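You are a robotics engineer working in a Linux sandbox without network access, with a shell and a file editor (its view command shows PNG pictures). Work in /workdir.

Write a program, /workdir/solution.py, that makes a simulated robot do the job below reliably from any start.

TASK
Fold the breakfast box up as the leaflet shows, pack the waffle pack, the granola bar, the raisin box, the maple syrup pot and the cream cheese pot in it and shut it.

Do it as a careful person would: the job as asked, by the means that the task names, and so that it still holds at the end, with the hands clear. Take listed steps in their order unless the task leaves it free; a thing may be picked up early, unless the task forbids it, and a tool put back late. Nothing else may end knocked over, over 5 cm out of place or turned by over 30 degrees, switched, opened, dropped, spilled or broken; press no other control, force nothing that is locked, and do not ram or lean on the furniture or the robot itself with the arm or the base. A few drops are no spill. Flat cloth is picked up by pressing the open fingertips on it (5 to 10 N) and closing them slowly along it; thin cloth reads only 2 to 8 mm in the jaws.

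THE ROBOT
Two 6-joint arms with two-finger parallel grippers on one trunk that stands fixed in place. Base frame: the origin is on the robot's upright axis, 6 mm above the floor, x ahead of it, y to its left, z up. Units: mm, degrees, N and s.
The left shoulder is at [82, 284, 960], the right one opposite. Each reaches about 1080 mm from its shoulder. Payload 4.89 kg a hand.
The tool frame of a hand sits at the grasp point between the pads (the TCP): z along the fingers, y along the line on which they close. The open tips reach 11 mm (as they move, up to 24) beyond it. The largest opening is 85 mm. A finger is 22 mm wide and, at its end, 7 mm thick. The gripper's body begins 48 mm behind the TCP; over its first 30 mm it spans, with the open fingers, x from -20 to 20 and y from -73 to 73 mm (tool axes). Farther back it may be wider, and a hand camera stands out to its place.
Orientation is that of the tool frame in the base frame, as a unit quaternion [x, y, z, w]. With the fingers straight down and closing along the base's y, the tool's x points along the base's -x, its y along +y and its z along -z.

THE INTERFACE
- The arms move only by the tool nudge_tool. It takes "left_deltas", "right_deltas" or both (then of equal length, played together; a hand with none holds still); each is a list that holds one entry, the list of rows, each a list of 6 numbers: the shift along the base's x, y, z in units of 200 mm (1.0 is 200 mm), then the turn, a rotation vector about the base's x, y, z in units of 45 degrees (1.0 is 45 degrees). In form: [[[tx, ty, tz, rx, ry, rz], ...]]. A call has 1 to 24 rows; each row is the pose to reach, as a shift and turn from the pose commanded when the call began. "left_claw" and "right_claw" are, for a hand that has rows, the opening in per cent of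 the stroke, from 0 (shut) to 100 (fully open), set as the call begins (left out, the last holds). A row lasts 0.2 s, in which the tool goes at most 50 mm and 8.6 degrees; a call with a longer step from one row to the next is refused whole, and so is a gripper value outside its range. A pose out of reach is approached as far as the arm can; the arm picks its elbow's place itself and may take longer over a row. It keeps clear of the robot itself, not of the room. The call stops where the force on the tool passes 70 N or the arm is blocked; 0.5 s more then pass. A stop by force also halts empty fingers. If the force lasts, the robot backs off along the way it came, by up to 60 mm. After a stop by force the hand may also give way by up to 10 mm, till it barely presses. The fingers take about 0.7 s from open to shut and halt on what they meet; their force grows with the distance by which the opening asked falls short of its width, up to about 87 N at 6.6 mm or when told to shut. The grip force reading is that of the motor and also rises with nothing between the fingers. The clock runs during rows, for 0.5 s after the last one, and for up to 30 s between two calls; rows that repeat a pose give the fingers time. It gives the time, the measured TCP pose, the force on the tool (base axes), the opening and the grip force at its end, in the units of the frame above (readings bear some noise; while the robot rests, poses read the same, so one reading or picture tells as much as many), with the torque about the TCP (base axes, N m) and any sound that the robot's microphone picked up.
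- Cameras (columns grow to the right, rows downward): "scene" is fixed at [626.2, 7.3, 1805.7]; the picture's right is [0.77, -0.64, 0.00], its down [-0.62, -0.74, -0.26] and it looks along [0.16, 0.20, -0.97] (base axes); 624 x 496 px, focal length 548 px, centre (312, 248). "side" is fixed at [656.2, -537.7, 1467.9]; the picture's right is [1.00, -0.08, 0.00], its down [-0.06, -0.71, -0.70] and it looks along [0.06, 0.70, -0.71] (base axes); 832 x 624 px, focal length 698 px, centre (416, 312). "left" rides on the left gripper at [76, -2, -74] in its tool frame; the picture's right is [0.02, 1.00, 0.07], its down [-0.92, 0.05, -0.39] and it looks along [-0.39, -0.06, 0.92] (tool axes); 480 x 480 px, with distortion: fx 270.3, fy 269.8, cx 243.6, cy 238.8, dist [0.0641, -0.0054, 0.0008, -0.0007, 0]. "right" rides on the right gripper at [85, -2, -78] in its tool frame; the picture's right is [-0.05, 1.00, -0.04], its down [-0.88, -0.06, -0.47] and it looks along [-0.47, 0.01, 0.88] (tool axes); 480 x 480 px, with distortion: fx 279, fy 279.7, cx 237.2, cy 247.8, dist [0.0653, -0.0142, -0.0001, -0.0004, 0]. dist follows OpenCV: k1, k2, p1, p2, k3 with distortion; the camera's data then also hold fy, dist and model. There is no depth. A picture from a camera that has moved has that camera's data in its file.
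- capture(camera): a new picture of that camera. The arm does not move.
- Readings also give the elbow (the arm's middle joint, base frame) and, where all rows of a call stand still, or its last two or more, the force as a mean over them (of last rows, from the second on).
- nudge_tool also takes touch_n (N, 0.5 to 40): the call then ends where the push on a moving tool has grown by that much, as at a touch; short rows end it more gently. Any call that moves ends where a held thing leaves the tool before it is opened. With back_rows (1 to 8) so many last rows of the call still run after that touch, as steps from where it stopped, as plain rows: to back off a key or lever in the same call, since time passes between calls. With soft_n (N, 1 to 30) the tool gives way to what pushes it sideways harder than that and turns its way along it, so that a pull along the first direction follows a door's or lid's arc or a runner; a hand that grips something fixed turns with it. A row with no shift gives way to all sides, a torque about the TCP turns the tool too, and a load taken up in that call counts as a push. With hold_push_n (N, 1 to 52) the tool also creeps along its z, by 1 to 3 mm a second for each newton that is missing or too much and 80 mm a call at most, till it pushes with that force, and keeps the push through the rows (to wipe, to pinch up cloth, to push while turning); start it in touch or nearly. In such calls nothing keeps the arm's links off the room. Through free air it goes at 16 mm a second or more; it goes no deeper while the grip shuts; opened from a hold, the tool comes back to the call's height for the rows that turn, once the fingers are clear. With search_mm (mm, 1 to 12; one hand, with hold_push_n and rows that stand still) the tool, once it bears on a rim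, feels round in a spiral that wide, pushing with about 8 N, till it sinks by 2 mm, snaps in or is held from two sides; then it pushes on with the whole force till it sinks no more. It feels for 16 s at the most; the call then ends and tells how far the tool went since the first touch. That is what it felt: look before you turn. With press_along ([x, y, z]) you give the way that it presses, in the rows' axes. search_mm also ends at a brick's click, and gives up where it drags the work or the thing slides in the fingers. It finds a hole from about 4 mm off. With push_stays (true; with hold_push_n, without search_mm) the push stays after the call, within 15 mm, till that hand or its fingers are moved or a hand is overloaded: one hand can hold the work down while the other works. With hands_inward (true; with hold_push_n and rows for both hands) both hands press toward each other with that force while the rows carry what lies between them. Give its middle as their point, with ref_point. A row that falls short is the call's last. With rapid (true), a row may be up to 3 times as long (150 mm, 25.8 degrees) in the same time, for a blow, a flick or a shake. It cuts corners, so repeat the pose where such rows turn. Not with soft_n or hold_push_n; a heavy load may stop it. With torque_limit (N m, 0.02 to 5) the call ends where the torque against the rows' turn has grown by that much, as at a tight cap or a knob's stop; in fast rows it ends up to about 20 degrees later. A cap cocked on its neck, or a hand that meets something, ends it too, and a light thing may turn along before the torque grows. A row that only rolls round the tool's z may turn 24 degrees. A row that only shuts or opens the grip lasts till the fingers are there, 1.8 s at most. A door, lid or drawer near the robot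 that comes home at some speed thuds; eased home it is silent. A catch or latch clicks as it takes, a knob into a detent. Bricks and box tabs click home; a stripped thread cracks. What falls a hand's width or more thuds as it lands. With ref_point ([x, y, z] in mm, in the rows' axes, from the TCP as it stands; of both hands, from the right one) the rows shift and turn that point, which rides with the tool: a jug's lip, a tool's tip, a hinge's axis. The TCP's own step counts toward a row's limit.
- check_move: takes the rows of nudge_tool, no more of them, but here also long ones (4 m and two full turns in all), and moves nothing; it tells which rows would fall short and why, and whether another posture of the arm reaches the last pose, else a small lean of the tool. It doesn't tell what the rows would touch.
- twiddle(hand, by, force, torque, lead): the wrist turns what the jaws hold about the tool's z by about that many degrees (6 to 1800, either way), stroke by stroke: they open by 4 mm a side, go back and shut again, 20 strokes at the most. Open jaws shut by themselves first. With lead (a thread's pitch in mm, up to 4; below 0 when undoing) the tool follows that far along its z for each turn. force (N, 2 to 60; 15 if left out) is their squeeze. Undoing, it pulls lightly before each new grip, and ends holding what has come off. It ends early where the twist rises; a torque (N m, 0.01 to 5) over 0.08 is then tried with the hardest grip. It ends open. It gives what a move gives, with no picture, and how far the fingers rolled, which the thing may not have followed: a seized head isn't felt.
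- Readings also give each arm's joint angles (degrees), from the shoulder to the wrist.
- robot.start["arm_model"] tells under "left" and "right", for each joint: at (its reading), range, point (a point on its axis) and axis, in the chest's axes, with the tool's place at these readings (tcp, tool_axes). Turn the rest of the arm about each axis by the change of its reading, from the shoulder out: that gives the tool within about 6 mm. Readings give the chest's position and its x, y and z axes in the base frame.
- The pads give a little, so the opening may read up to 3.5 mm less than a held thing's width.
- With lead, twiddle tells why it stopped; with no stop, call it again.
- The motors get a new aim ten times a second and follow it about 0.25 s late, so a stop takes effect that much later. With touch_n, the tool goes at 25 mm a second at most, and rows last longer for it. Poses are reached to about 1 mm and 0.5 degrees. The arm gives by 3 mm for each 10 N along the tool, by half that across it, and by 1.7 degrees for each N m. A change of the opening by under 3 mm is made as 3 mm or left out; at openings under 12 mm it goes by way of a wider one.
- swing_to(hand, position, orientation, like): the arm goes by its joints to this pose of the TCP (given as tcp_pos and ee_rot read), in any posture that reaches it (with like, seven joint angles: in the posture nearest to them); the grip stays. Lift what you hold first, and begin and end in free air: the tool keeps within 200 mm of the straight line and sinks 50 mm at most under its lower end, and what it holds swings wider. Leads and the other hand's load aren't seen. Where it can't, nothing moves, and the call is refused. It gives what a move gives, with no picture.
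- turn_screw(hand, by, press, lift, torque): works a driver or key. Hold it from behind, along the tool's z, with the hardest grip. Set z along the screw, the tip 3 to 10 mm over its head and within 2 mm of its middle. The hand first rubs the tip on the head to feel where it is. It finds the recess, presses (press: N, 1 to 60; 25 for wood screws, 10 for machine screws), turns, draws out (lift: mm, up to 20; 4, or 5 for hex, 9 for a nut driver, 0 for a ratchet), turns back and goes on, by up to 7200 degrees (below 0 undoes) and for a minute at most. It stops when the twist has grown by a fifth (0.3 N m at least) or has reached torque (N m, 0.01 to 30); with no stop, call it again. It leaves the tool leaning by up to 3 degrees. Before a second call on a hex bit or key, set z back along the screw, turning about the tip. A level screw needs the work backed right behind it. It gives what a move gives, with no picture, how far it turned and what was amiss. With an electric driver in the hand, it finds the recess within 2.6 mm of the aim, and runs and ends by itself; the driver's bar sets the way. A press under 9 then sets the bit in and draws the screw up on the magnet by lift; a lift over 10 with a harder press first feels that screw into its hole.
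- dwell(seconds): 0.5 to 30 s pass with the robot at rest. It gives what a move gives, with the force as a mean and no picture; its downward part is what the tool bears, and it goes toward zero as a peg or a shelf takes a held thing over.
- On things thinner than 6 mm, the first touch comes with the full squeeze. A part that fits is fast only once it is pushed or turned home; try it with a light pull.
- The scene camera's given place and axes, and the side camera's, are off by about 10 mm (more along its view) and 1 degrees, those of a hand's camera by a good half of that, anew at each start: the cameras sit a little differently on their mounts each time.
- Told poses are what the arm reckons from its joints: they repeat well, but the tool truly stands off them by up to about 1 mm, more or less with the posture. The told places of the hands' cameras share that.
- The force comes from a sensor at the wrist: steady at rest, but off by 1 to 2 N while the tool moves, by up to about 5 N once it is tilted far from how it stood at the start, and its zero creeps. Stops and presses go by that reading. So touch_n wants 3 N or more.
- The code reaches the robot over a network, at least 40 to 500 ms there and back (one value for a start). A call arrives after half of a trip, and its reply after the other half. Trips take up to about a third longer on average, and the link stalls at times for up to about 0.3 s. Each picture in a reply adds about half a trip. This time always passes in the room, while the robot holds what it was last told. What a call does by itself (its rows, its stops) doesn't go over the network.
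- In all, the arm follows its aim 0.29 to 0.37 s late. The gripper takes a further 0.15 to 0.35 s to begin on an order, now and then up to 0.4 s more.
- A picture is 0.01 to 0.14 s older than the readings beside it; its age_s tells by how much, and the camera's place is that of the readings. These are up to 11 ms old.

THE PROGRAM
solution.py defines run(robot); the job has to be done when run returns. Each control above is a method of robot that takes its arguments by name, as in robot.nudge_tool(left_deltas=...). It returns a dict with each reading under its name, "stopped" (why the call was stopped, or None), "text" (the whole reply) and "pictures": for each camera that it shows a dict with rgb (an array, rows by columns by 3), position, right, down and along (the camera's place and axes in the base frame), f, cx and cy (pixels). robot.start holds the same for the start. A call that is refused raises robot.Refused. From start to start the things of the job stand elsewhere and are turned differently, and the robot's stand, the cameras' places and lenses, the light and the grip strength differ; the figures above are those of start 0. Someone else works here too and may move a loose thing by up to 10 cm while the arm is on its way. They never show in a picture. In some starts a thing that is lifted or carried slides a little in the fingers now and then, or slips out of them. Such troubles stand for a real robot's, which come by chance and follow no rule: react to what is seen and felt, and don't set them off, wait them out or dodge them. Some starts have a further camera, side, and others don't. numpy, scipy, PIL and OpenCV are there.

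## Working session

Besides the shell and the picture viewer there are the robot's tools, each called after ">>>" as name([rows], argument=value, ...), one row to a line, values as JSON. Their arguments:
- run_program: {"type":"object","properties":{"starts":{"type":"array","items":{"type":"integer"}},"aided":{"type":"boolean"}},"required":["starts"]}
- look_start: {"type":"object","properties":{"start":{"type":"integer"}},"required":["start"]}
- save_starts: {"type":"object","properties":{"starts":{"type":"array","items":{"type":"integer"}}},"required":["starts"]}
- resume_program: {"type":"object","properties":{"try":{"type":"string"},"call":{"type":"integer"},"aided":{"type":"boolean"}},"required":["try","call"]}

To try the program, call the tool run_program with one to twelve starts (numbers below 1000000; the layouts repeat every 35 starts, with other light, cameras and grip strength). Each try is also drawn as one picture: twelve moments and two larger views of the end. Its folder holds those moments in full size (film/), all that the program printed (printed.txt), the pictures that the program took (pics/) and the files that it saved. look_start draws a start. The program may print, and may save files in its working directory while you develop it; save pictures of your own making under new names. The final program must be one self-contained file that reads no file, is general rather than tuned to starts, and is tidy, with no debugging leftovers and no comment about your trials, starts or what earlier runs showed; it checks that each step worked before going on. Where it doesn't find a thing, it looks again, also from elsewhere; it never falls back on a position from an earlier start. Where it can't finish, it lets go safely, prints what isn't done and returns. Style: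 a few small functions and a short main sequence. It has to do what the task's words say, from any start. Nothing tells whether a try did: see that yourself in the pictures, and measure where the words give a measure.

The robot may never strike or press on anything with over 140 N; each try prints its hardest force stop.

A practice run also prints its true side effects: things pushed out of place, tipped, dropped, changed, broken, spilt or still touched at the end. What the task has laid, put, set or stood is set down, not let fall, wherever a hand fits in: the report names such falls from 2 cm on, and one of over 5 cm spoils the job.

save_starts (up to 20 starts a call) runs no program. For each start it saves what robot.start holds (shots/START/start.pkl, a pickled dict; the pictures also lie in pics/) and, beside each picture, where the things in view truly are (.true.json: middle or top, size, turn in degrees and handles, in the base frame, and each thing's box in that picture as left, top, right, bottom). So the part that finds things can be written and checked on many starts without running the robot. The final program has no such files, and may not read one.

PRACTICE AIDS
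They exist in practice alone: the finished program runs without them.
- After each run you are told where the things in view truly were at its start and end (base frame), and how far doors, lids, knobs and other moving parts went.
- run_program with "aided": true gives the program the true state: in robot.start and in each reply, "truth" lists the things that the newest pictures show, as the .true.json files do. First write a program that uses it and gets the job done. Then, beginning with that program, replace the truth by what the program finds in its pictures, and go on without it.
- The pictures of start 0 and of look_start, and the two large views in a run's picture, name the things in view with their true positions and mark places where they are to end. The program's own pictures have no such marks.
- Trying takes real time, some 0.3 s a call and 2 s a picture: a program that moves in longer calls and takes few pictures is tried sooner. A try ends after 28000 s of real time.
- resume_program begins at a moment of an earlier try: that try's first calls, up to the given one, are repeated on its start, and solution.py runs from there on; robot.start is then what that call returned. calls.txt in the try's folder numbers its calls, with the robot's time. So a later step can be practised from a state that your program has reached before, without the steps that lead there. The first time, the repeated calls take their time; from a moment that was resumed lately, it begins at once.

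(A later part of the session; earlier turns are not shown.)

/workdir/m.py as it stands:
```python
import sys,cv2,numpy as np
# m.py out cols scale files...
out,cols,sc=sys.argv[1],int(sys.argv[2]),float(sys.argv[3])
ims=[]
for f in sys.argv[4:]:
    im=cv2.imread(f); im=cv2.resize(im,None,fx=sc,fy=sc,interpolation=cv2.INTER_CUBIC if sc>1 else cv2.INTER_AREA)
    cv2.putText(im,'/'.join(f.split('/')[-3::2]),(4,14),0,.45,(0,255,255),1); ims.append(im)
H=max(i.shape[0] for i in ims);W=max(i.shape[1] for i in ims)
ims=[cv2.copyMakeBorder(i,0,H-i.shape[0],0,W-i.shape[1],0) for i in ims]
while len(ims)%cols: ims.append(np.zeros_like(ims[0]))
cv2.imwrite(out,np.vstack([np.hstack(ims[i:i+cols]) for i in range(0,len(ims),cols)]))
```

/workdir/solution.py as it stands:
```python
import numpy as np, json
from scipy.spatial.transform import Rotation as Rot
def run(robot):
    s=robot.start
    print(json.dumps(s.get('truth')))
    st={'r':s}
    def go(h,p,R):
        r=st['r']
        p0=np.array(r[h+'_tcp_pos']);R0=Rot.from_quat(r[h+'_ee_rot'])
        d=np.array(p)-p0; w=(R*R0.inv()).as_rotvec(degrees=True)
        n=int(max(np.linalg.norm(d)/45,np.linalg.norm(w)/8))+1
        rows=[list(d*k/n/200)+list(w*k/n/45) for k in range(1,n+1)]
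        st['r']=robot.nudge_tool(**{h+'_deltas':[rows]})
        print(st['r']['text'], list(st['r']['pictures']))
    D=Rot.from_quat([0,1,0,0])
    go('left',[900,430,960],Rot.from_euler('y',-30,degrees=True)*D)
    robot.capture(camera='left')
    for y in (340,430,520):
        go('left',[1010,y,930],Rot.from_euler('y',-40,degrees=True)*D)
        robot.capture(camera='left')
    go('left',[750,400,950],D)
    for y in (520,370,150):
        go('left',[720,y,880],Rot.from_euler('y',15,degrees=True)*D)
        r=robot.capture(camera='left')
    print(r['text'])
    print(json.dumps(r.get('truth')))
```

View /workdir/v/a.png

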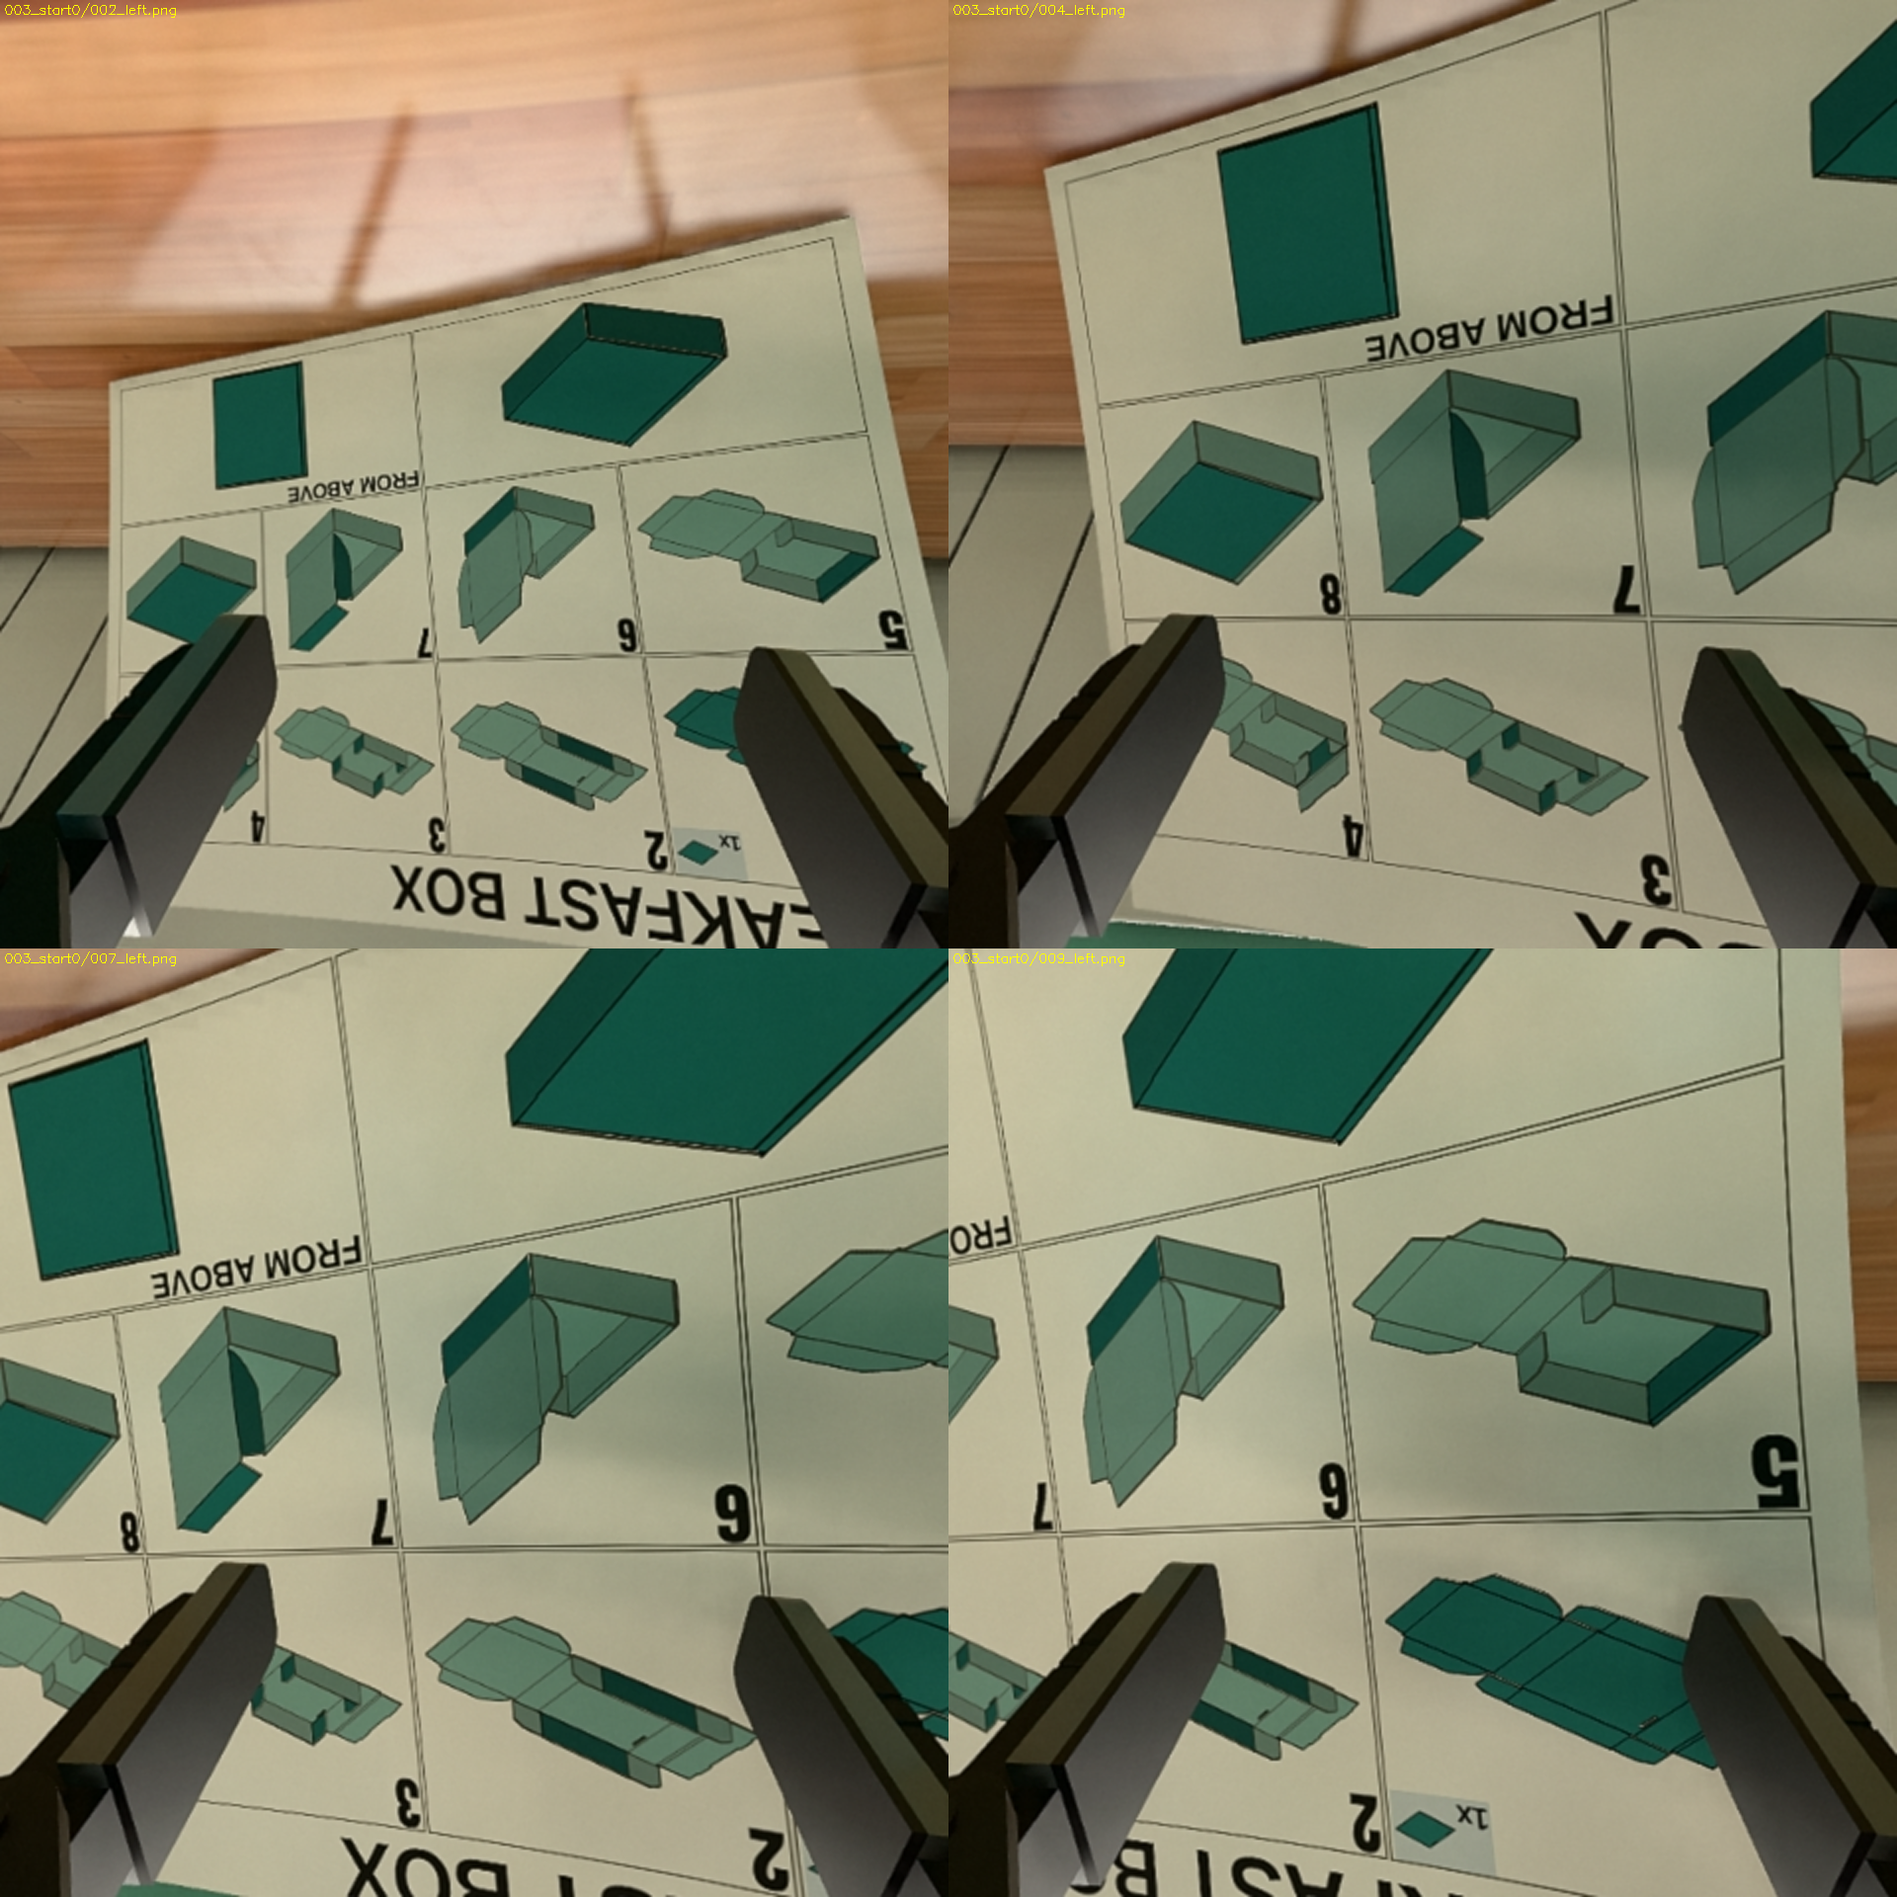

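View /workdir/v/b.png

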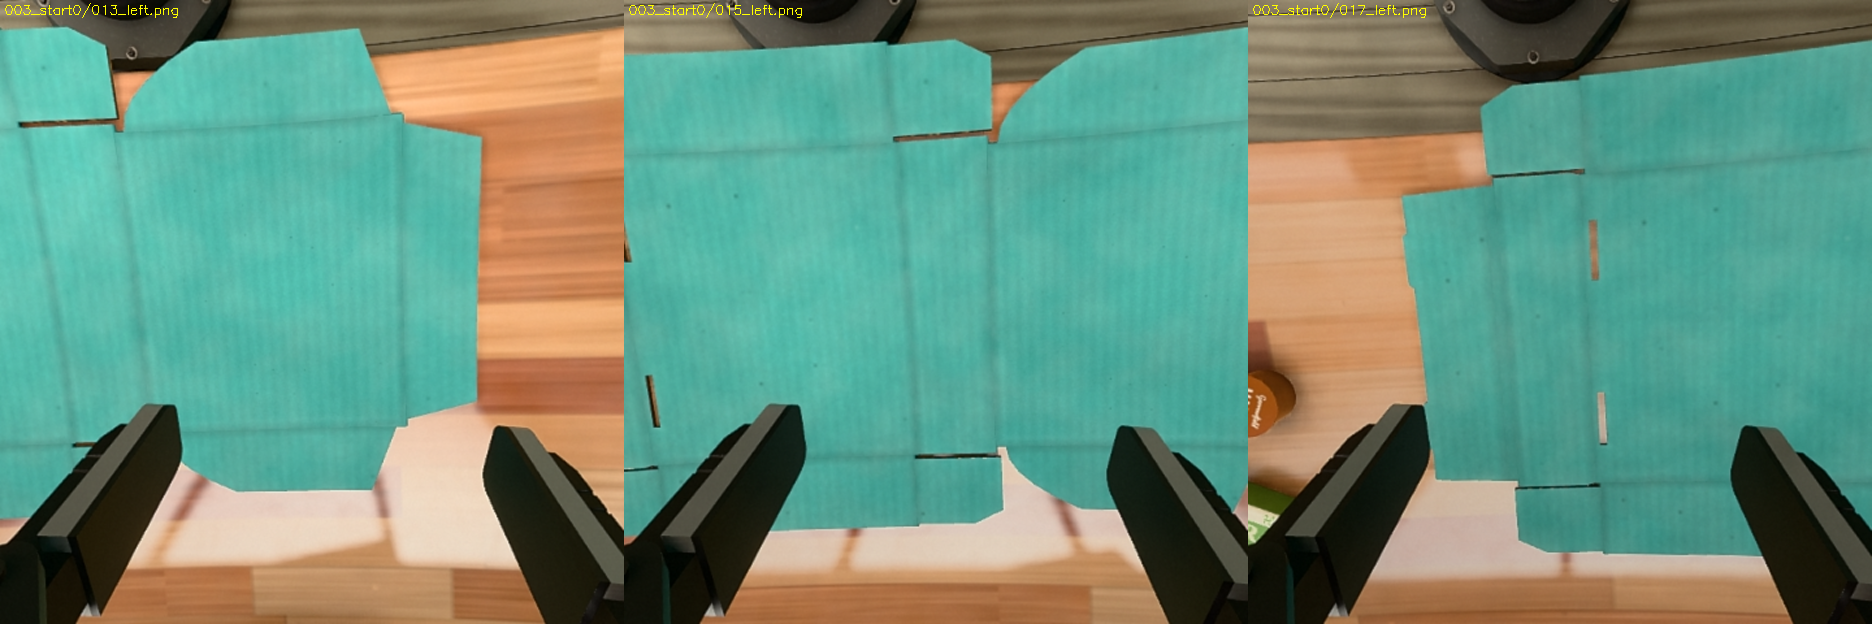

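```bash
cd /workdir
cat > lib.py <<'E'
import numpy as np, json, cv2
from scipy.spatial.transform import Rotation as Rot, Slerp
np.set_printoptions(precision=1,suppress=True,linewidth=200)
V=lambda *a: np.array(a,float)
def unit(v): return np.asarray(v,float)/np.linalg.norm(v)
def turn(axis,deg): return Rot.from_rotvec(unit(axis)*np.radians(deg))
X,Y,Z=np.eye(3)
def facing(z,y):
    z=unit(z); y=unit(y-z*np.dot(y,z)); return Rot.from_matrix(np.c_[np.cross(y,z),y,z])
def reach(gap): return 24.5-57.15+np.sqrt(57.15**2-(gap/2-4.9)**2)
SH={'back wall':'BW','lid':'LID','left back ear':'lbe','left lid wing':'lw','right back ear':'rbe','right lid wing':'rw','left side':'LS','lid flap':'flap','right side':'RS','left front ear':'lfe','right front ear':'rfe','front wall':'FW','wall top':'WT','inner wall':'IW'}
class Bot:
    def __init__(s,robot):
        s.robot=robot; s.r=robot.start; s.T={}
        s.cmd={h:s.pose(h) for h in ('left','right')}
        s.note(s.r)
    def note(s,r):
        s.r=r
        s.now={t['name']:t for t in r.get('truth',[])}
        s.T.update(s.now)
    def pose(s,h): return np.array(s.r[h+'_tcp_pos']),Rot.from_quat(s.r[h+'_ee_rot'])
    def force(s,h): return np.array(s.r[h+'_contact_force'])
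    def gap(s,h): return s.r[h+'_finger_gap']
    def cap(s,c):
        r=s.robot.capture(camera=c); s.note(r); return r['pictures'][c]
    def frame(s):
        b=s.T['breakfast box']; c=np.array(b['centre']); 
        return V(c[0],c[1],c[2]-1.5),turn(Z,b['yaw'])
    def log(s,tag,h='left'):
        b=s.T.get('breakfast box',{})
        a=' '.join(f"{SH[n[14:]]}={t['now']:.0f}" for n,t in sorted(s.now.items()) if 'now' in t)
        extra=[l for l in s.r['text'].split('\n') if not l.startswith(('time','left','right','chest'))]
        print(f"{tag} t={s.r['time']} p{s.pose(h)[0]} e{s.pose(h)[0]-s.cmd[h][0]} F{s.force(h)} T{s.r[h+'_torque']} g{s.gap(h)}/{s.r[h+'_grip_force']} | {b.get('centre')} {b.get('yaw')} {b.get('tilt')} {a}",s.r['stopped'] or '',*extra)
    def rows(s,h,poses,gap=None,**kw):
        for i in range(0,len(poses),24):
            part=poses[i:i+24]; p0,R0=s.cmd[h]
            rows=[list((p-p0)/200)+list((R*R0.inv()).as_rotvec(degrees=True)/45) for p,R in part]
            a={h+'_deltas':[rows]}
            if gap is not None and i==0: a[h+'_claw']=float(np.clip(gap/.85,0,100))
            s.note(s.robot.nudge_tool(**a,**kw))
            s.cmd[h]=part[-1]
            if s.r['stopped'] or 'hold_push_n' in kw or 'soft_n' in kw:
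                s.cmd[h]=s.pose(h)
            if s.r['stopped']: return False
        return True
    def path(s,h,way,step=45,deg=8,gap=None,**kw):
        poses=[]; p0,R0=s.cmd[h]
        for p,R in way:
            R=R0 if R is None else R; p=np.asarray(p,float)
            w=(R*R0.inv()).as_rotvec()
            n=int(max(np.linalg.norm(p-p0)/step,np.degrees(np.linalg.norm(w))/deg))+1
            poses+=[(p0+(p-p0)*k/n,Rot.from_rotvec(w*k/n)*R0) for k in range(1,n+1)]
            p0,R0=p,R
        return s.rows(h,poses,gap,**kw)
    def go(s,h,p,R=None,**kw): return s.path(h,[(p,R)],**kw)
    def by(s,h,d,**kw): return s.go(h,s.cmd[h][0]+d,**kw)
    def grip(s,h,gap): return s.rows(h,[s.cmd[h]],gap)
DOWN=Rot.from_quat([0,1,0,0])
E
cat > e1.py <<'E'
def run(robot):
    b=Bot(robot)
    # gripper portraits
    b.go('left',[700,150,1000],DOWN)
    b.go('right',[700,-40,1000],facing(V(0,1,.45),V(-1,0,0)))
    b.log('r','right')
    p=b.cap('right'); print(p['position'],p['along'])
    b.by('right',V(0,0,1030-p['position'][2]))
    b.cap('right')
    b.go('left',[700,150,1000],turn(Z,-90)*DOWN)
    for g in (85,40,0):
        b.grip('left',g); b.cap('right'); b.log(f'g{g}')
    b.go('right',[550,-200,1050],DOWN)
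    for g in (0,20,40,60,70,85):
        b.go('left',[900,300,734+reach(g)+10],DOWN,gap=g); b.log(f'above {g}')
        b.by('left',V(0,0,-16),step=1,touch_n=3); b.log('touch')
        b.by('left',V(0,0,-1)); b.log('-1')
        b.by('left',V(0,0,-2)); b.log('-2')
        b.by('left',V(0,0,20)); b.log('up')
    c,B=b.frame()
    b.go('left',c+B.apply([0,60,30]),B*DOWN); b.cap('scene')
    b.by('left',V(0,0,-22),step=1,touch_n=3); b.log('touch card')
    b.by('left',V(0,0,-3)); b.log('-3')
    b.by('left',V(20,0,0),step=5); b.log('slide')
    b.by('left',V(40,40,0),step=10); b.log('slide')
    b.go('left',b.cmd['left'][0],turn(Z,35)*b.cmd['left'][1],deg=4); b.log('turn')
    b.by('left',V(0,0,60)); b.log('up')
E
cat lib.py e1.py > solution.py
```

```text
(no output)
```

>>> run_program(starts=[0], aided=true)

```text
start 0: the program crashed; ended at 13 s after 8 calls; force stops 0; side effects: none; picture: runs/004_start0/film.png
truly, at the start (base frame, mm): breakfast box middle [710.0, 246.0, 736.0], turned 6.0 degrees; waffle pack middle [809.0, -193.0, 744.0], turned 14.0 degrees; breakfast box inside top [709.0, 248.0, 737.0], turned 6.0 degrees; granola bar middle [861.0, -39.0, 743.0], turned 70.0 degrees; raisin box middle [667.0, -111.0, 744.0], turned 52.0 degrees; maple syrup pot middle [768.0, -60.0, 743.0], turned -18.0 degrees; cream cheese pot middle [1035.0, 48.0, 743.0], turned -37.0 degrees; breakfast box back wall middle [698.0, 364.0, 736.0], turned to -0.0 degrees (shut 90.0, open 0.0); breakfast box lid middle [687.0, 477.0, 736.0], turned to 0.0 degrees (shut 90.0, open 0.0); breakfast box left back ear middle [571.0, 351.0, 736.0], turned to 0.0 degrees (shut 90.0, open 0.0); breakfast box left lid wing middle [570.0, 469.0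, 736.0], turned to 0.0 degrees (shut 90.0, open 0.0); breakfast box right back ear middle [826.0, 376.0, 736.0], turned to 0.0 degrees (shut 90.0, open 0.0); breakfast box right lid wing middle [804.0, 491.0, 736.0], turned to 0.0 degrees (shut 90.0, open 0.0); breakfast box left side middle [582.0, 234.0, 736.0], turned to 0.0 degrees (shut 90.0, open 0.0); breakfast box lid flap middle [677.0, 585.0, 736.0], turned to 0.0 degrees (shut 90.0, open 0.0); breakfast box right side middle [837.0, 259.0, 736.0], turned to 0.0 degrees (shut 90.0, open 0.0)
truly, at the end (base frame, mm): breakfast box middle [710.0, 246.0, 736.0], turned 6.0 degrees; waffle pack middle [809.0, -193.0, 744.0], turned 14.0 degrees; breakfast box inside top [709.0, 248.0, 737.0], turned 6.0 degrees; granola bar middle [861.0, -39.0, 743.0], turned 70.0 degrees; raisin box middle [667.0, -111.0, 744.0], turned 52.0 degrees; maple syrup pot middle [768.0, -60.0, 743.0], turned -18.0 degrees; cream cheese pot middle [1035.0, 48.0, 743.0], turned -37.0 degrees; breakfast box front wall middle [721.0, 129.0, 736.0], turned to -0.0 degrees (shut 90.0, open 0.0); breakfast box wall top middle [724.0, 99.0, 736.0], turned to -0.0 degrees (shut 90.0, open 0.0); breakfast box inner wall middle [727.0, 70.0, 736.0], turned to -0.0 degrees (shut 90.0, open 0.0); breakfast box left front ear middle [593.0, 117.0, 736.0], turned to -0.0 degrees (shut 90.0, open 0.0); breakfast box left side middle [582.0, 234.0, 736.0], turned to 0.0 degrees (shut 90.0, open 0.0); breakfast box right front ear middle [848.0, 142.0, 736.0], turned to -0.0 degrees (shut 90.0, open 0.0); breakfast box right side middle [837.0, 259.0, 736.0], turned to 0.0 degrees (shut 90.0, open 0.0); breakfast box back wall middle [698.0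, 364.0, 736.0], turned to -0.0 degrees (shut 90.0, open 0.0); breakfast box left back ear middle [571.0, 351.0, 736.0], turned to 0.0 degrees (shut 90.0, open 0.0)
truly, parts that move: breakfast box back wall turns from 90 (shut) to 0 (open) degrees: -0 at the start, -0 to -0 on the way, -0 at the end; breakfast box lid turns from 90 (shut) to 0 (open) degrees: 0 at the start, 0 to 0 on the way, 0 at the end; breakfast box left back ear turns from 90 (shut) to 0 (open) degrees: 0 at the start, 0 to 0 on the way, 0 at the end; breakfast box left lid wing turns from 90 (shut) to 0 (open) degrees: 0 at the start, 0 to 0 on the way, 0 at the end; breakfast box right back ear turns from 90 (shut) to 0 (open) degrees: 0 at the start, 0 to 0 on the way, 0 at the end; breakfast box right lid wing turns from 90 (shut) to 0 (open) degrees: 0 at the start, 0 to 0 on the way, 0 at the end; breakfast box left side turns from 90 (shut) to 0 (open) degrees: 0 at the start, 0 to 0 on the way, 0 at the end; breakfast box lid flap turns from 90 (shut) to 0 (open) degrees: 0 at the start, 0 to 0 on the way, 0 at the end
r t=6.1 p[ 681.2  -50.1 1006. ] e[-18.8 -10.1   6. ] F[ 2.2 -3.1 -2.5] T[0.24, -0.07, 0.37] g85.0/0.1 | [710.0, 246.0, 736.0] 6.0 0 BW=-0 FW=-0 IW=-0 lbe=0 lfe=-0 LS=0 rfe=-0 RS=0 WT=-0 
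[ 655.9 -106.8  908.4] [0.2 0.7 0.6]
Traceback (most recent call last):
  File "solution.py", line 70, in run
    b.grip('left',g); b.cap('right'); b.log(f'g{g}')
                                      ~~~~~^^^^^^^^^
  File "solution.py", line 33, in log
    print(f"{tag} t={s.r['time']} p{s.pose(h)[0]} e{s.pose(h)[0]-s.cmd[h][0]} F{s.force(h)} T{s.r[h+'_torque']} g{s.gap(h)}/{s.r[h+'_grip_force']} | {b.get('centre')} {b.get('yaw')} {b.get('tilt')} {a}",s.r['stopped'] or '',*extra)
                     ~~~^^^^^^^^
KeyError: 'time'
```

```bash
cd /workdir && sed -i 's/^        s.r=r$/        s.r={**s.r,**r}/' lib.py && python3 - <<'E'
s=open('e1.py').read()
a=s.index("    b.go('left',[700,150,1000],DOWN)"); e=s.index("    b.go('right',[550")
s=s[:a]+"""    b.go('left',[780,-20,1010],DOWN)
    b.go('right',[650,-20,950],turn(Y,-62)*DOWN)
    b.log('r','right')
    for g in (85,40,0):
        b.grip('left',g); b.cap('right'); b.log(f'g{g}')
    b.go('left',[780,-20,1010],turn(Z,-90)*DOWN); b.cap('right'); b.log('side')
    b.go('left',[780,-20,1010],turn(Z,-170)*DOWN); b.cap('right'); b.log('back')
    b.grip('left',85); b.cap('right'); b.log('back')
    b.go('left',[780,200,1010],DOWN)
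"""+s[e:]
open('e1.py','w').write(s)
E
cat lib.py e1.py > solution.py
```

```text
(no output)
```

>>> run_program(starts=[0], aided=true)

```text
start 0: the program ran to its end; ended at 93 s after 54 calls; force stops 0; side effects: none; picture: runs/005_start0/film.png
truly, at the start (base frame, mm): breakfast box middle [710.0, 246.0, 736.0], turned 6.0 degrees; waffle pack middle [809.0, -193.0, 744.0], turned 14.0 degrees; breakfast box inside top [709.0, 248.0, 737.0], turned 6.0 degrees; granola bar middle [861.0, -39.0, 743.0], turned 70.0 degrees; raisin box middle [667.0, -111.0, 744.0], turned 52.0 degrees; maple syrup pot middle [768.0, -60.0, 743.0], turned -18.0 degrees; cream cheese pot middle [1035.0, 48.0, 743.0], turned -37.0 degrees; breakfast box back wall middle [698.0, 364.0, 736.0], turned to -0.0 degrees (shut 90.0, open 0.0); breakfast box lid middle [687.0, 477.0, 736.0], turned to 0.0 degrees (shut 90.0, open 0.0); breakfast box left back ear middle [571.0, 351.0, 736.0], turned to 0.0 degrees (shut 90.0, open 0.0); breakfast box left lid wing middle [570.0, 469.0, 736.0], turned to 0.0 degrees (shut 90.0, open 0.0); breakfast box right back ear middle [826.0, 376.0, 736.0], turned to 0.0 degrees (shut 90.0, open 0.0); breakfast box right lid wing middle [804.0, 491.0, 736.0], turned to 0.0 degrees (shut 90.0, open 0.0); breakfast box left side middle [582.0, 234.0, 736.0], turned to 0.0 degrees (shut 90.0, open 0.0); breakfast box lid flap middle [677.0, 585.0, 736.0], turned to 0.0 degrees (shut 90.0, open 0.0); breakfast box right side middle [837.0, 259.0, 736.0], turned to 0.0 degrees (shut 90.0, open 0.0)
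truly, at the end (base frame, mm): breakfast box middle [741.0, 260.0, 736.0], turned 6.0 degrees; waffle pack middle [809.0, -193.0, 744.0], turned 14.0 degrees; breakfast box inside top [741.0, 262.0, 737.0], turned 6.0 degrees; granola bar middle [861.0, -39.0, 743.0], turned 70.0 degrees; raisin box middle [667.0, -111.0, 744.0], turned 52.0 degrees; maple syrup pot middle [768.0, -60.0, 743.0], turned -18.0 degrees; cream cheese pot middle [1035.0, 48.0, 743.0], turned -37.0 degrees; breakfast box back wall middle [729.0, 378.0, 736.0], turned to -0.0 degrees (shut 90.0, open 0.0); breakfast box right back ear middle [857.0, 390.0, 736.0], turned to 0.0 degrees (shut 90.0, open 0.0); breakfast box right side middle [869.0, 273.0, 736.0], turned to 0.0 degrees (shut 90.0, open 0.0); breakfast box lid middle [718.0, 490.0, 736.0], turned to 0.0 degrees (shut 90.0, open 0.0); breakfast box left back ear middle [602.0, 364.0, 736.0], turned to 0.0 degrees (shut 90.0, open 0.0); breakfast box right lid wing middle [834.0, 505.0, 736.0], turned to 0.0 degrees (shut 90.0, open 0.0); breakfast box left side middle [614.0, 247.0, 736.0], turned to 0.0 degrees (shut 90.0, open 0.0); breakfast box front wall middle [753.0, 142.0, 736.0], turned to 0.0 degrees (shut 90.0, open 0.0); breakfast box left lid wing middle [600.0, 481.0, 736.0], turned to 0.0 degrees (shut 90.0, open 0.0)
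truly, parts that move: breakfast box back wall turns from 90 (shut) to 0 (open) degrees: -0 at the start, -0 to -0 on the way, -0 at the end; breakfast box lid turns from 90 (shut) to 0 (open) degrees: 0 at the start, 0 to 0 on the way, 0 at the end; breakfast box left back ear turns from 90 (shut) to 0 (open) degrees: 0 at the start, 0 to 0 on the way, 0 at the end; breakfast box left lid wing turns from 90 (shut) to 0 (open) degrees: 0 at the start, 0 to 0 on the way, 0 at the end; breakfast box right back ear turns from 90 (shut) to 0 (open) degrees: 0 at the start, 0 to 0 on the way, 0 at the end; breakfast box right lid wing turns from 90 (shut) to 0 (open) degrees: 0 at the start, 0 to 0 on the way, 0 at the end; breakfast box left side turns from 90 (shut) to 0 (open) degrees: 0 at the start, 0 to 0 on the way, 0 at the end; breakfast box lid flap turns from 90 (shut) to 0 (open) degrees: 0 at the start, 0 to 0 on the way, 0 at the end
0.02] g84.7/0.0 | [710.0, 246.0, 736.0] 6.0 0 BW=-0 FW=-0 LID=0 rbe=0 rfe=-0 rw=0 RS=0 WT=-0 
touch t=74.5 p[900.1 300.  745. ] e[0. 0. 0.] F[ 0.1 -0.5  0.8] T[0.03, 0.03, 0.03] g84.7/0.4 | [710.0, 246.0, 736.0] 6.0 0 BW=-0 FW=-0 LID=0 rbe=0 rfe=-0 rw=0 RS=0 WT=-0 stopped in row 14 (left hand): the force on the tool changed by as much as was asked; the commanded pose now lies on the row's line, as far along as the tool got stopped in row 14 (left hand): the force on the tool changed by as much as was asked; the commanded pose now lies on the row's line, as far along as the tool got
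-1 t=75.6 p[900.1 300.  745. ] e[0. 0. 1.] F[-0.1 -0.1  2.4] T[0.01, 0.04, 0.03] g85.0/0.9 | [710.0, 246.0, 736.0] 6.0 0 BW=-0 FW=-0 LID=0 rbe=0 rfe=-0 rw=0 RS=0 WT=-0 
-2 t=76.7 p[900.1 299.9 744.9] e[ 0.  -0.1  2.9] F[-1.3 -0.3  6. ] T[0.04, 0.07, 0.02] g85.0/2.1 | [710.0, 246.0, 736.0] 6.0 0 BW=-0 FW=-0 LID=0 rbe=0 rfe=-0 rw=0 RS=0 WT=-0 
up t=77.7 p[899.7 300.1 761.5] e[-0.4  0.1 -0.5] F[-0.2  0.  -0.6] T[0.0, 0.0, 0.01] g84.7/0.1 | [710.0, 246.0, 736.0] 6.0 0 BW=-0 FW=-0 LID=0 rbe=0 rfe=-0 rw=0 RS=0 WT=-0 
touch card t=84.5 p[703.5 305.5 748.2] e[0. 0. 0.] F[ 0.5 -0.3  0.8] T[0.03, 0.12, 0.0] g84.7/0.3 | [710.0, 246.0, 736.0] 6.0 0 BW=-0 FW=-0 lbe=0 lw=0 LS=-0 LID=0 rbe=0 RS=0 WT=0 stopped in row 20 (left hand): the force on the tool changed by as much as was asked; the commanded pose now lies on the row's line, as far along as the tool got stopped in row 20 (left hand): the force on the tool changed by as much as was asked; the commanded pose now lies on the row's line, as far along as the tool got
-3 t=85.6 p[703.6 305.4 748. ] e[ 0.1 -0.1  2.8] F[-1.5 -0.6  6.5] T[0.07, 0.1, 0.02] g85.0/2.3 | [710.0, 246.0, 736.0] 6.0 0 BW=-0 FW=-0 lbe=0 lw=0 LS=0 LID=0 rbe=0 RS=0 WT=-0 
slide t=87.4 p[722.6 305.3 747.8] e[-0.9 -0.2  2.6] F[-4.2  0.2  7.2] T[0.05, 0.04, 0.02] g85.0/2.9 | [722.0, 247.0, 736.0] 6.0 0 BW=0 FW=0 lbe=0 LS=0 LID=-0 rbe=0 rw=0 RS=0 WT=-0 
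slide t=89.5 p[763.1 345.  747.5] e[-0.4 -0.5  2.3] F[-2.6 -2.9  5.9] T[-0.14, 0.0, -0.06] g85.0/3.0 | [741.0, 260.0, 736.0] 6.0 0 BW=-0 FW=0 lbe=0 lw=0 LS=0 LID=0 rbe=0 rw=0 RS=0 
turn t=92.1 p[764.1 345.6 747.9] e[0.6 0.1 2.7] F[0.  0.8 5.6] T[0.05, 0.09, -0.19] g85.0/2.6 | [741.0, 260.0, 736.0] 6.0 0 BW=-0 FW=0 lbe=0 lw=0 LS=0 LID=0 rbe=0 rw=0 RS=0 
up t=93.4 p[763.4 345.7 804.8] e[-0.1  0.2 -0.4] F[ 0.  -0.2 -0.3] T[0.02, 0.04, 0.01] g84.7/0.1 | [741.0, 260.0, 736.0] 6.0 0 BW=-0 FW=0 lbe=0 lw=0 LS=0 LID=0 rbe=0 rw=0 RS=0
```

```bash
cd /workdir && cut -d'|' -f1 runs/005_start0/printed.txt; ls runs/005_start0/pics/*right.png; python3 m.py v/a.png 3 1.1 $(ls runs/005_start0/pics/*right.png | tail -6)
```

```text
r t=5.3 p[650.  -19.3 950.5] e[0.  0.7 0.5] F[ 0.4 -0.9  0.6] T[0.04, 0.07, 0.15] g85.0/0.1 
g85 t=6.3 p[ 779.2  -19.9 1009.9] e[-0.8  0.1 -0.1] F[-0.1 -0.1  0. ] T[0.02, 0.0, 0.0] g85.0/0.2 
g40 t=8.4 p[ 779.2  -19.9 1009.9] e[-0.8  0.1 -0.1] F[ 0.2  0.1 -0.1] T[-0.01, 0.03, 0.0] g40.2/0.0 
g0 t=10.3 p[ 779.2  -19.9 1010. ] e[-0.8  0.1  0. ] F[ 0.2 -0.1  0.1] T[0.01, 0.04, 0.0] g0.0/61.2 
side t=13.8 p[ 779.3  -19.9 1009.9] e[-0.7  0.1 -0.1] F[ 0.   0.  -0.3] T[-0.02, 0.02, 0.01] g0.0/61.1 
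back t=17.2 p[ 779.3  -20.  1009.9] e[-0.7  0.  -0.1] F[ 0.1 -0.6  0.1] T[0.08, 0.04, 0.02] g0.0/61.4 
back t=19.3 p[ 779.3  -20.  1010. ] e[-0.7  0.   0. ] F[ 0.1 -0.7  0.1] T[0.09, 0.04, 0.01] g85.0/0.2 
above 0 t=29.6 p[900.  300.  768.8] e[0.  0.  0.5] F[ 0.2 -0.1 -0.1] T[0.01, 0.03, 0.01] g0.0/46.8 
touch t=33.2 p[900.  299.9 758.1] e[0. 0. 0.] F[ 0.2 -0.3  0.8] T[0.05, 0.02, 0.02] g0.0/47.1 
-1 t=34.3 p[900.  299.9 758.1] e[0. 0. 1.] F[0.  0.  2.3] T[0.02, 0.05, 0.04] g0.0/47.6 
-2 t=35.3 p[900.  299.9 758.1] e[0. 0. 3.] F[-1.2 -0.1  6.3] T[0.04, 0.07, 0.02] g0.0/47.1 
up t=36.4 p[899.5 300.1 774.3] e[-0.5  0.2 -0.8] F[ 0.  -0.3 -1. ] T[0.05, 0.01, 0.0] g0.0/46.9 
above 20 t=38.1 p[899.8 300.  767.8] e[-0.2  0.  -0.5] F[0.3 0.2 0. ] T[-0.04, 0.05, 0.01] g19.9/0.0 
touch t=41.6 p[899.7 299.8 758.3] e[0. 0. 0.] F[ 0.4 -0.5  0.8] T[0.06, 0.05, 0.02] g19.9/0.3 
-1 t=42.7 p[899.7 299.8 758.3] e[0. 0. 1.] F[ 0.3 -0.3  2.4] T[0.05, 0.09, 0.01] g19.9/0.1 
-2 t=43.8 p[899.7 299.7 758.2] e[ 0.  -0.1  2.9] F[-0.8 -0.1  6.1] T[0.05, 0.12, 0.02] g19.9/0.4 
up t=44.8 p[899.3 299.9 774.7] e[-0.4  0.1 -0.6] F[-0.2 -0.2 -0.5] T[0.04, 0.0, -0.01] g19.9/0.2 
above 40 t=46.5 p[900.1 300.3 766.5] e[0.1 0.3 0. ] F[ 0.1 -0.1 -0.2] T[0.03, 0.03, 0.03] g39.9/0.0 
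touch t=49.8 p[899.9 300.4 756.5] e[0. 0. 0.] F[0.3 0.1 0.7] T[0.01, 0.03, 0.03] g39.9/0.2 
-1 t=50.9 p[899.9 300.3 756.5] e[ 0.  -0.1  1. ] F[0. 0. 2.] T[0.03, 0.07, 0.04] g39.9/0.0 
-2 t=51.9 p[899.9 300.3 756.5] e[ 0.  -0.1  3. ] F[-0.9  0.1  6.2] T[0.03, 0.11, 0.02] g39.9/0.5 
up t=53.0 p[899.4 300.1 772.9] e[-0.5 -0.3 -0.6] F[-0.2 -0.1 -0.6] T[0.02, 0.0, 0.01] g39.9/0.1 
above 60 t=54.7 p[900.  300.1 763. ] e[0.  0.1 0.3] F[ 0.1  0.3 -0.1] T[-0.04, 0.02, 0.02] g59.8/0.0 
touch t=58.1 p[900.1 300.3 753.1] e[0. 0. 0.] F[ 0.4 -0.4  0.5] T[0.02, 0.05, 0.03] g59.8/0.2 
-1 t=59.2 p[900.1 300.3 753.1] e[0. 0. 1.] F[0.1 0.  2.4] T[-0.03, 0.08, 0.01] g59.8/0.6 
-2 t=60.2 p[900.  300.1 752.9] e[-0.1 -0.2  2.8] F[-0.8 -0.1  6.2] T[-0.18, -0.01, -0.05] g59.8/1.1 
up t=61.3 p[899.9 299.6 769.8] e[-0.2 -0.7 -0.3] F[-0.2  0.2 -0.4] T[-0.03, -0.01, 0.01] g59.8/0.0 
above 70 t=63.0 p[900.2 299.9 760.1] e[ 0.2 -0.1  0.2] F[ 0.2 -0.1  0. ] T[0.01, 0.03, 0.02] g70.0/0.0 
touch t=66.2 p[900.3 299.7 750.4] e[0. 0. 0.] F[ 0.2 -0.1  1.1] T[0.01, 0.02, 0.02] g70.0/0.1 
-1 t=67.3 p[900.3 299.7 750.3] e[0.  0.  0.9] F[ 0.2 -0.2  2.5] T[0.02, 0.05, 0.0] g70.0/0.4 
-2 t=68.4 p[900.3 299.6 750.3] e[ 0.  -0.1  2.9] F[-1.3 -0.1  6.6] T[0.02, 0.0, -0.01] g70.0/1.7 
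up t=69.4 p[900.1 300.  767.3] e[-0.2  0.3 -0.1] F[ 0.1 -0.1 -0.4] T[0.02, 0.03, 0.0] g70.0/0.1 
above 85 t=71.2 p[899.7 300.  754.6] e[-0.3  0.   0.2] F[ 0.5 -0.3  0.2] T[0.03, 0.1, 0.02] g84.7/0.0 
touch t=74.5 p[900.1 300.  745. ] e[0. 0. 0.] F[ 0.1 -0.5  0.8] T[0.03, 0.03, 0.03] g84.7/0.4 
-1 t=75.6 p[900.1 300.  745. ] e[0. 0. 1.] F[-0.1 -0.1  2.4] T[0.01, 0.04, 0.03] g85.0/0.9 
-2 t=76.7 p[900.1 299.9 744.9] e[ 0.  -0.1  2.9] F[-1.3 -0.3  6. ] T[0.04, 0.07, 0.02] g85.0/2.1 
up t=77.7 p[899.7 300.1 761.5] e[-0.4  0.1 -0.5] F[-0.2  0.  -0.6] T[0.0, 0.0, 0.01] g84.7/0.1 
touch card t=84.5 p[703.5 305.5 748.2] e[0. 0. 0.] F[ 0.5 -0.3  0.8] T[0.03, 0.12, 0.0] g84.7/0.3 
-3 t=85.6 p[703.6 305.4 748. ] e[ 0.1 -0.1  2.8] F[-1.5 -0.6  6.5] T[0.07, 0.1, 0.02] g85.0/2.3 
slide t=87.4 p[722.6 305.3 747.8] e[-0.9 -0.2  2.6] F[-4.2  0.2  7.2] T[0.05, 0.04, 0.02] g85.0/2.9 
slide t=89.5 p[763.1 345.  747.5] e[-0.4 -0.5  2.3] F[-2.6 -2.9  5.9] T[-0.14, 0.0, -0.06] g85.0/3.0 
turn t=92.1 p[764.1 345.6 747.9] e[0.6 0.1 2.7] F[0.  0.8 5.6] T[0.05, 0.09, -0.19] g85.0/2.6 
up t=93.4 p[763.4 345.7 804.8] e[-0.1  0.2 -0.4] F[ 0.  -0.2 -0.3] T[0.02, 0.04, 0.01] g84.7/0.1 
runs/005_start0/pics/000_right.png
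runs/005_start0/pics/005_right.png
runs/005_start0/pics/007_right.png
runs/005_start0/pics/010_right.png
runs/005_start0/pics/012_right.png
runs/005_start0/pics/015_right.png
runs/005_start0/pics/017_right.png
```

View /workdir/v/a.png

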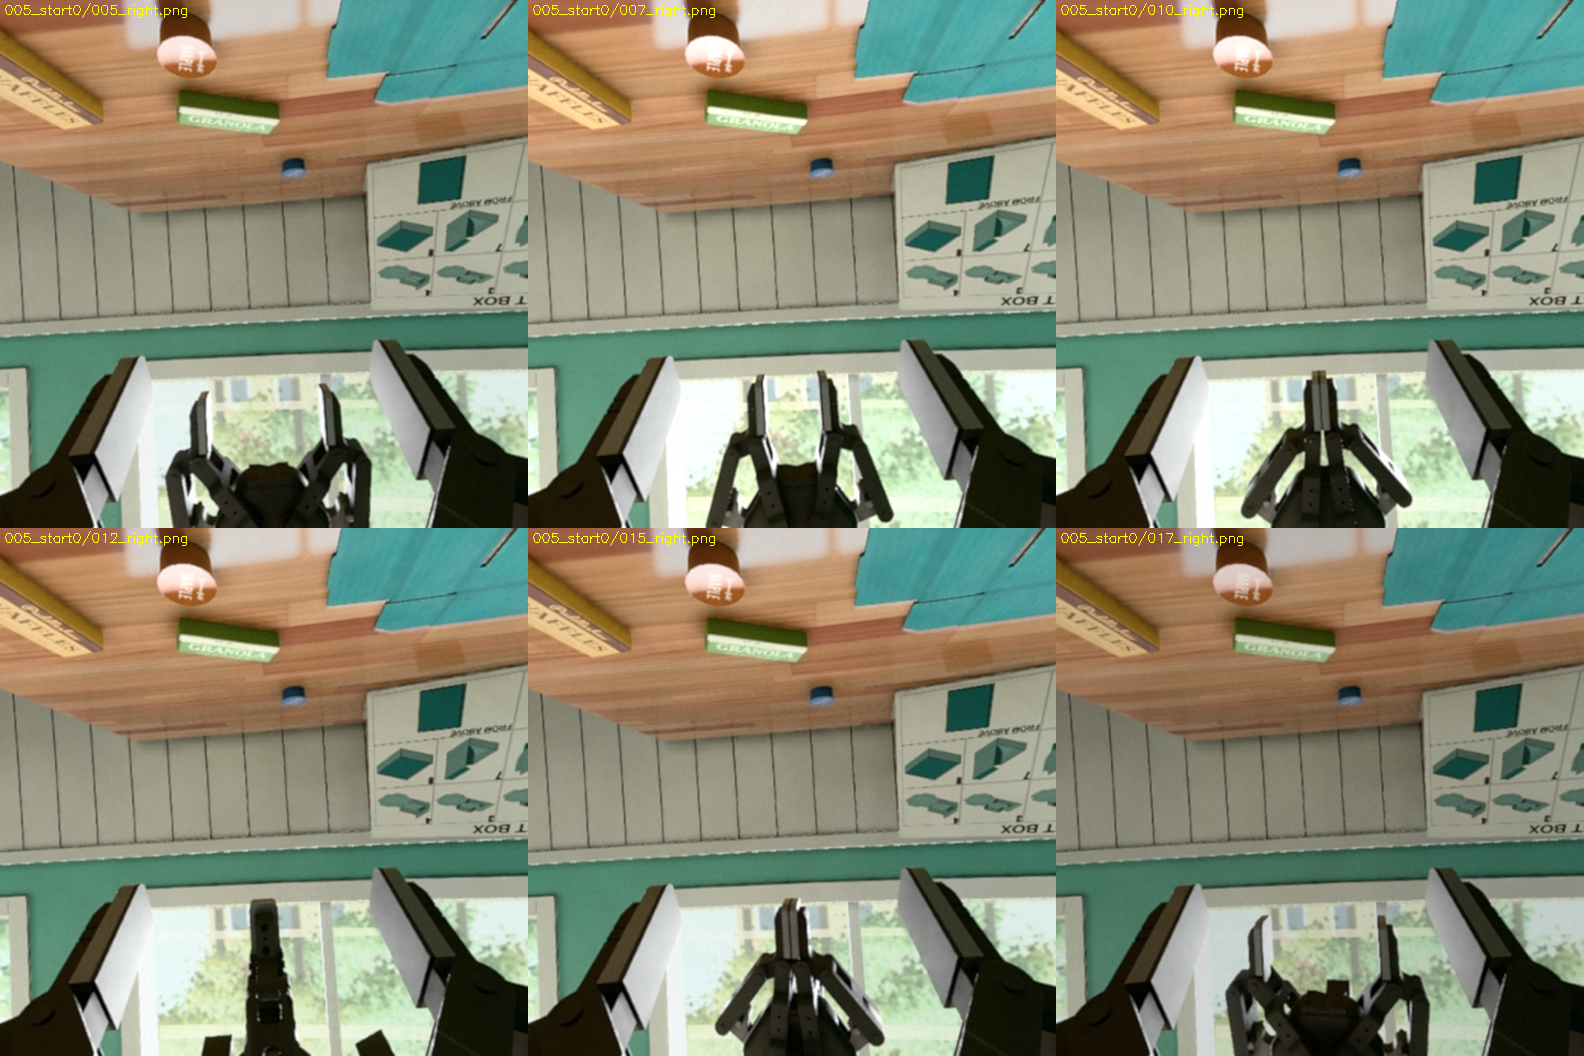

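```bash
cd /workdir
sed -i 's/^def reach.*/def reach(gap): return 24.3-57.15+np.sqrt(57.15**2-(gap\/2-5.7)**2)/' lib.py
sed -i "s/,s.r\['stopped'\] or '',\*extra)/,*[e[:90] for e in extra])/" lib.py
cat > e2.py <<'E'
def run(robot):
    b=Bot(robot); h='left'
    c,B=V(710,246.3,734.1),turn(Z,5.7)
    W=lambda *p: c+B.apply(p)
    def at(pt,R,off): # tool point off placed at box point pt
        R=B*R; return W(*pt)-R.apply(off),R
    def lean(a): return turn(Y,-a)*facing(-Z,X)   # a>0: hand leans to -x
    A=lambda g: V(0,-g/2,reach(g))
    b.go(h,*at((87.5,0,15),lean(-1.7),A(72)),gap=72); b.log('above')
    b.go(h,*at((87.5,0,-2),lean(-1.7),A(72))); b.log('press')
    b.grip(h,60); b.log('close'); b.cap('left')
    for a in (3,6,10,20,30,40):
        b.go(h,*at((93.5,0,-3),lean(a),A(60)),deg=3); b.log(f'lean {a}')
    b.cap('left'); b.cap('side')
    b.grip(h,75); b.log('open')
    b.by(h,V(0,0,60)); b.log('up')
    b.note(robot.dwell(seconds=10)); b.log('10s')
    b.cap('side')
E
cat lib.py e2.py > solution.py
```

```text
(no output)
```

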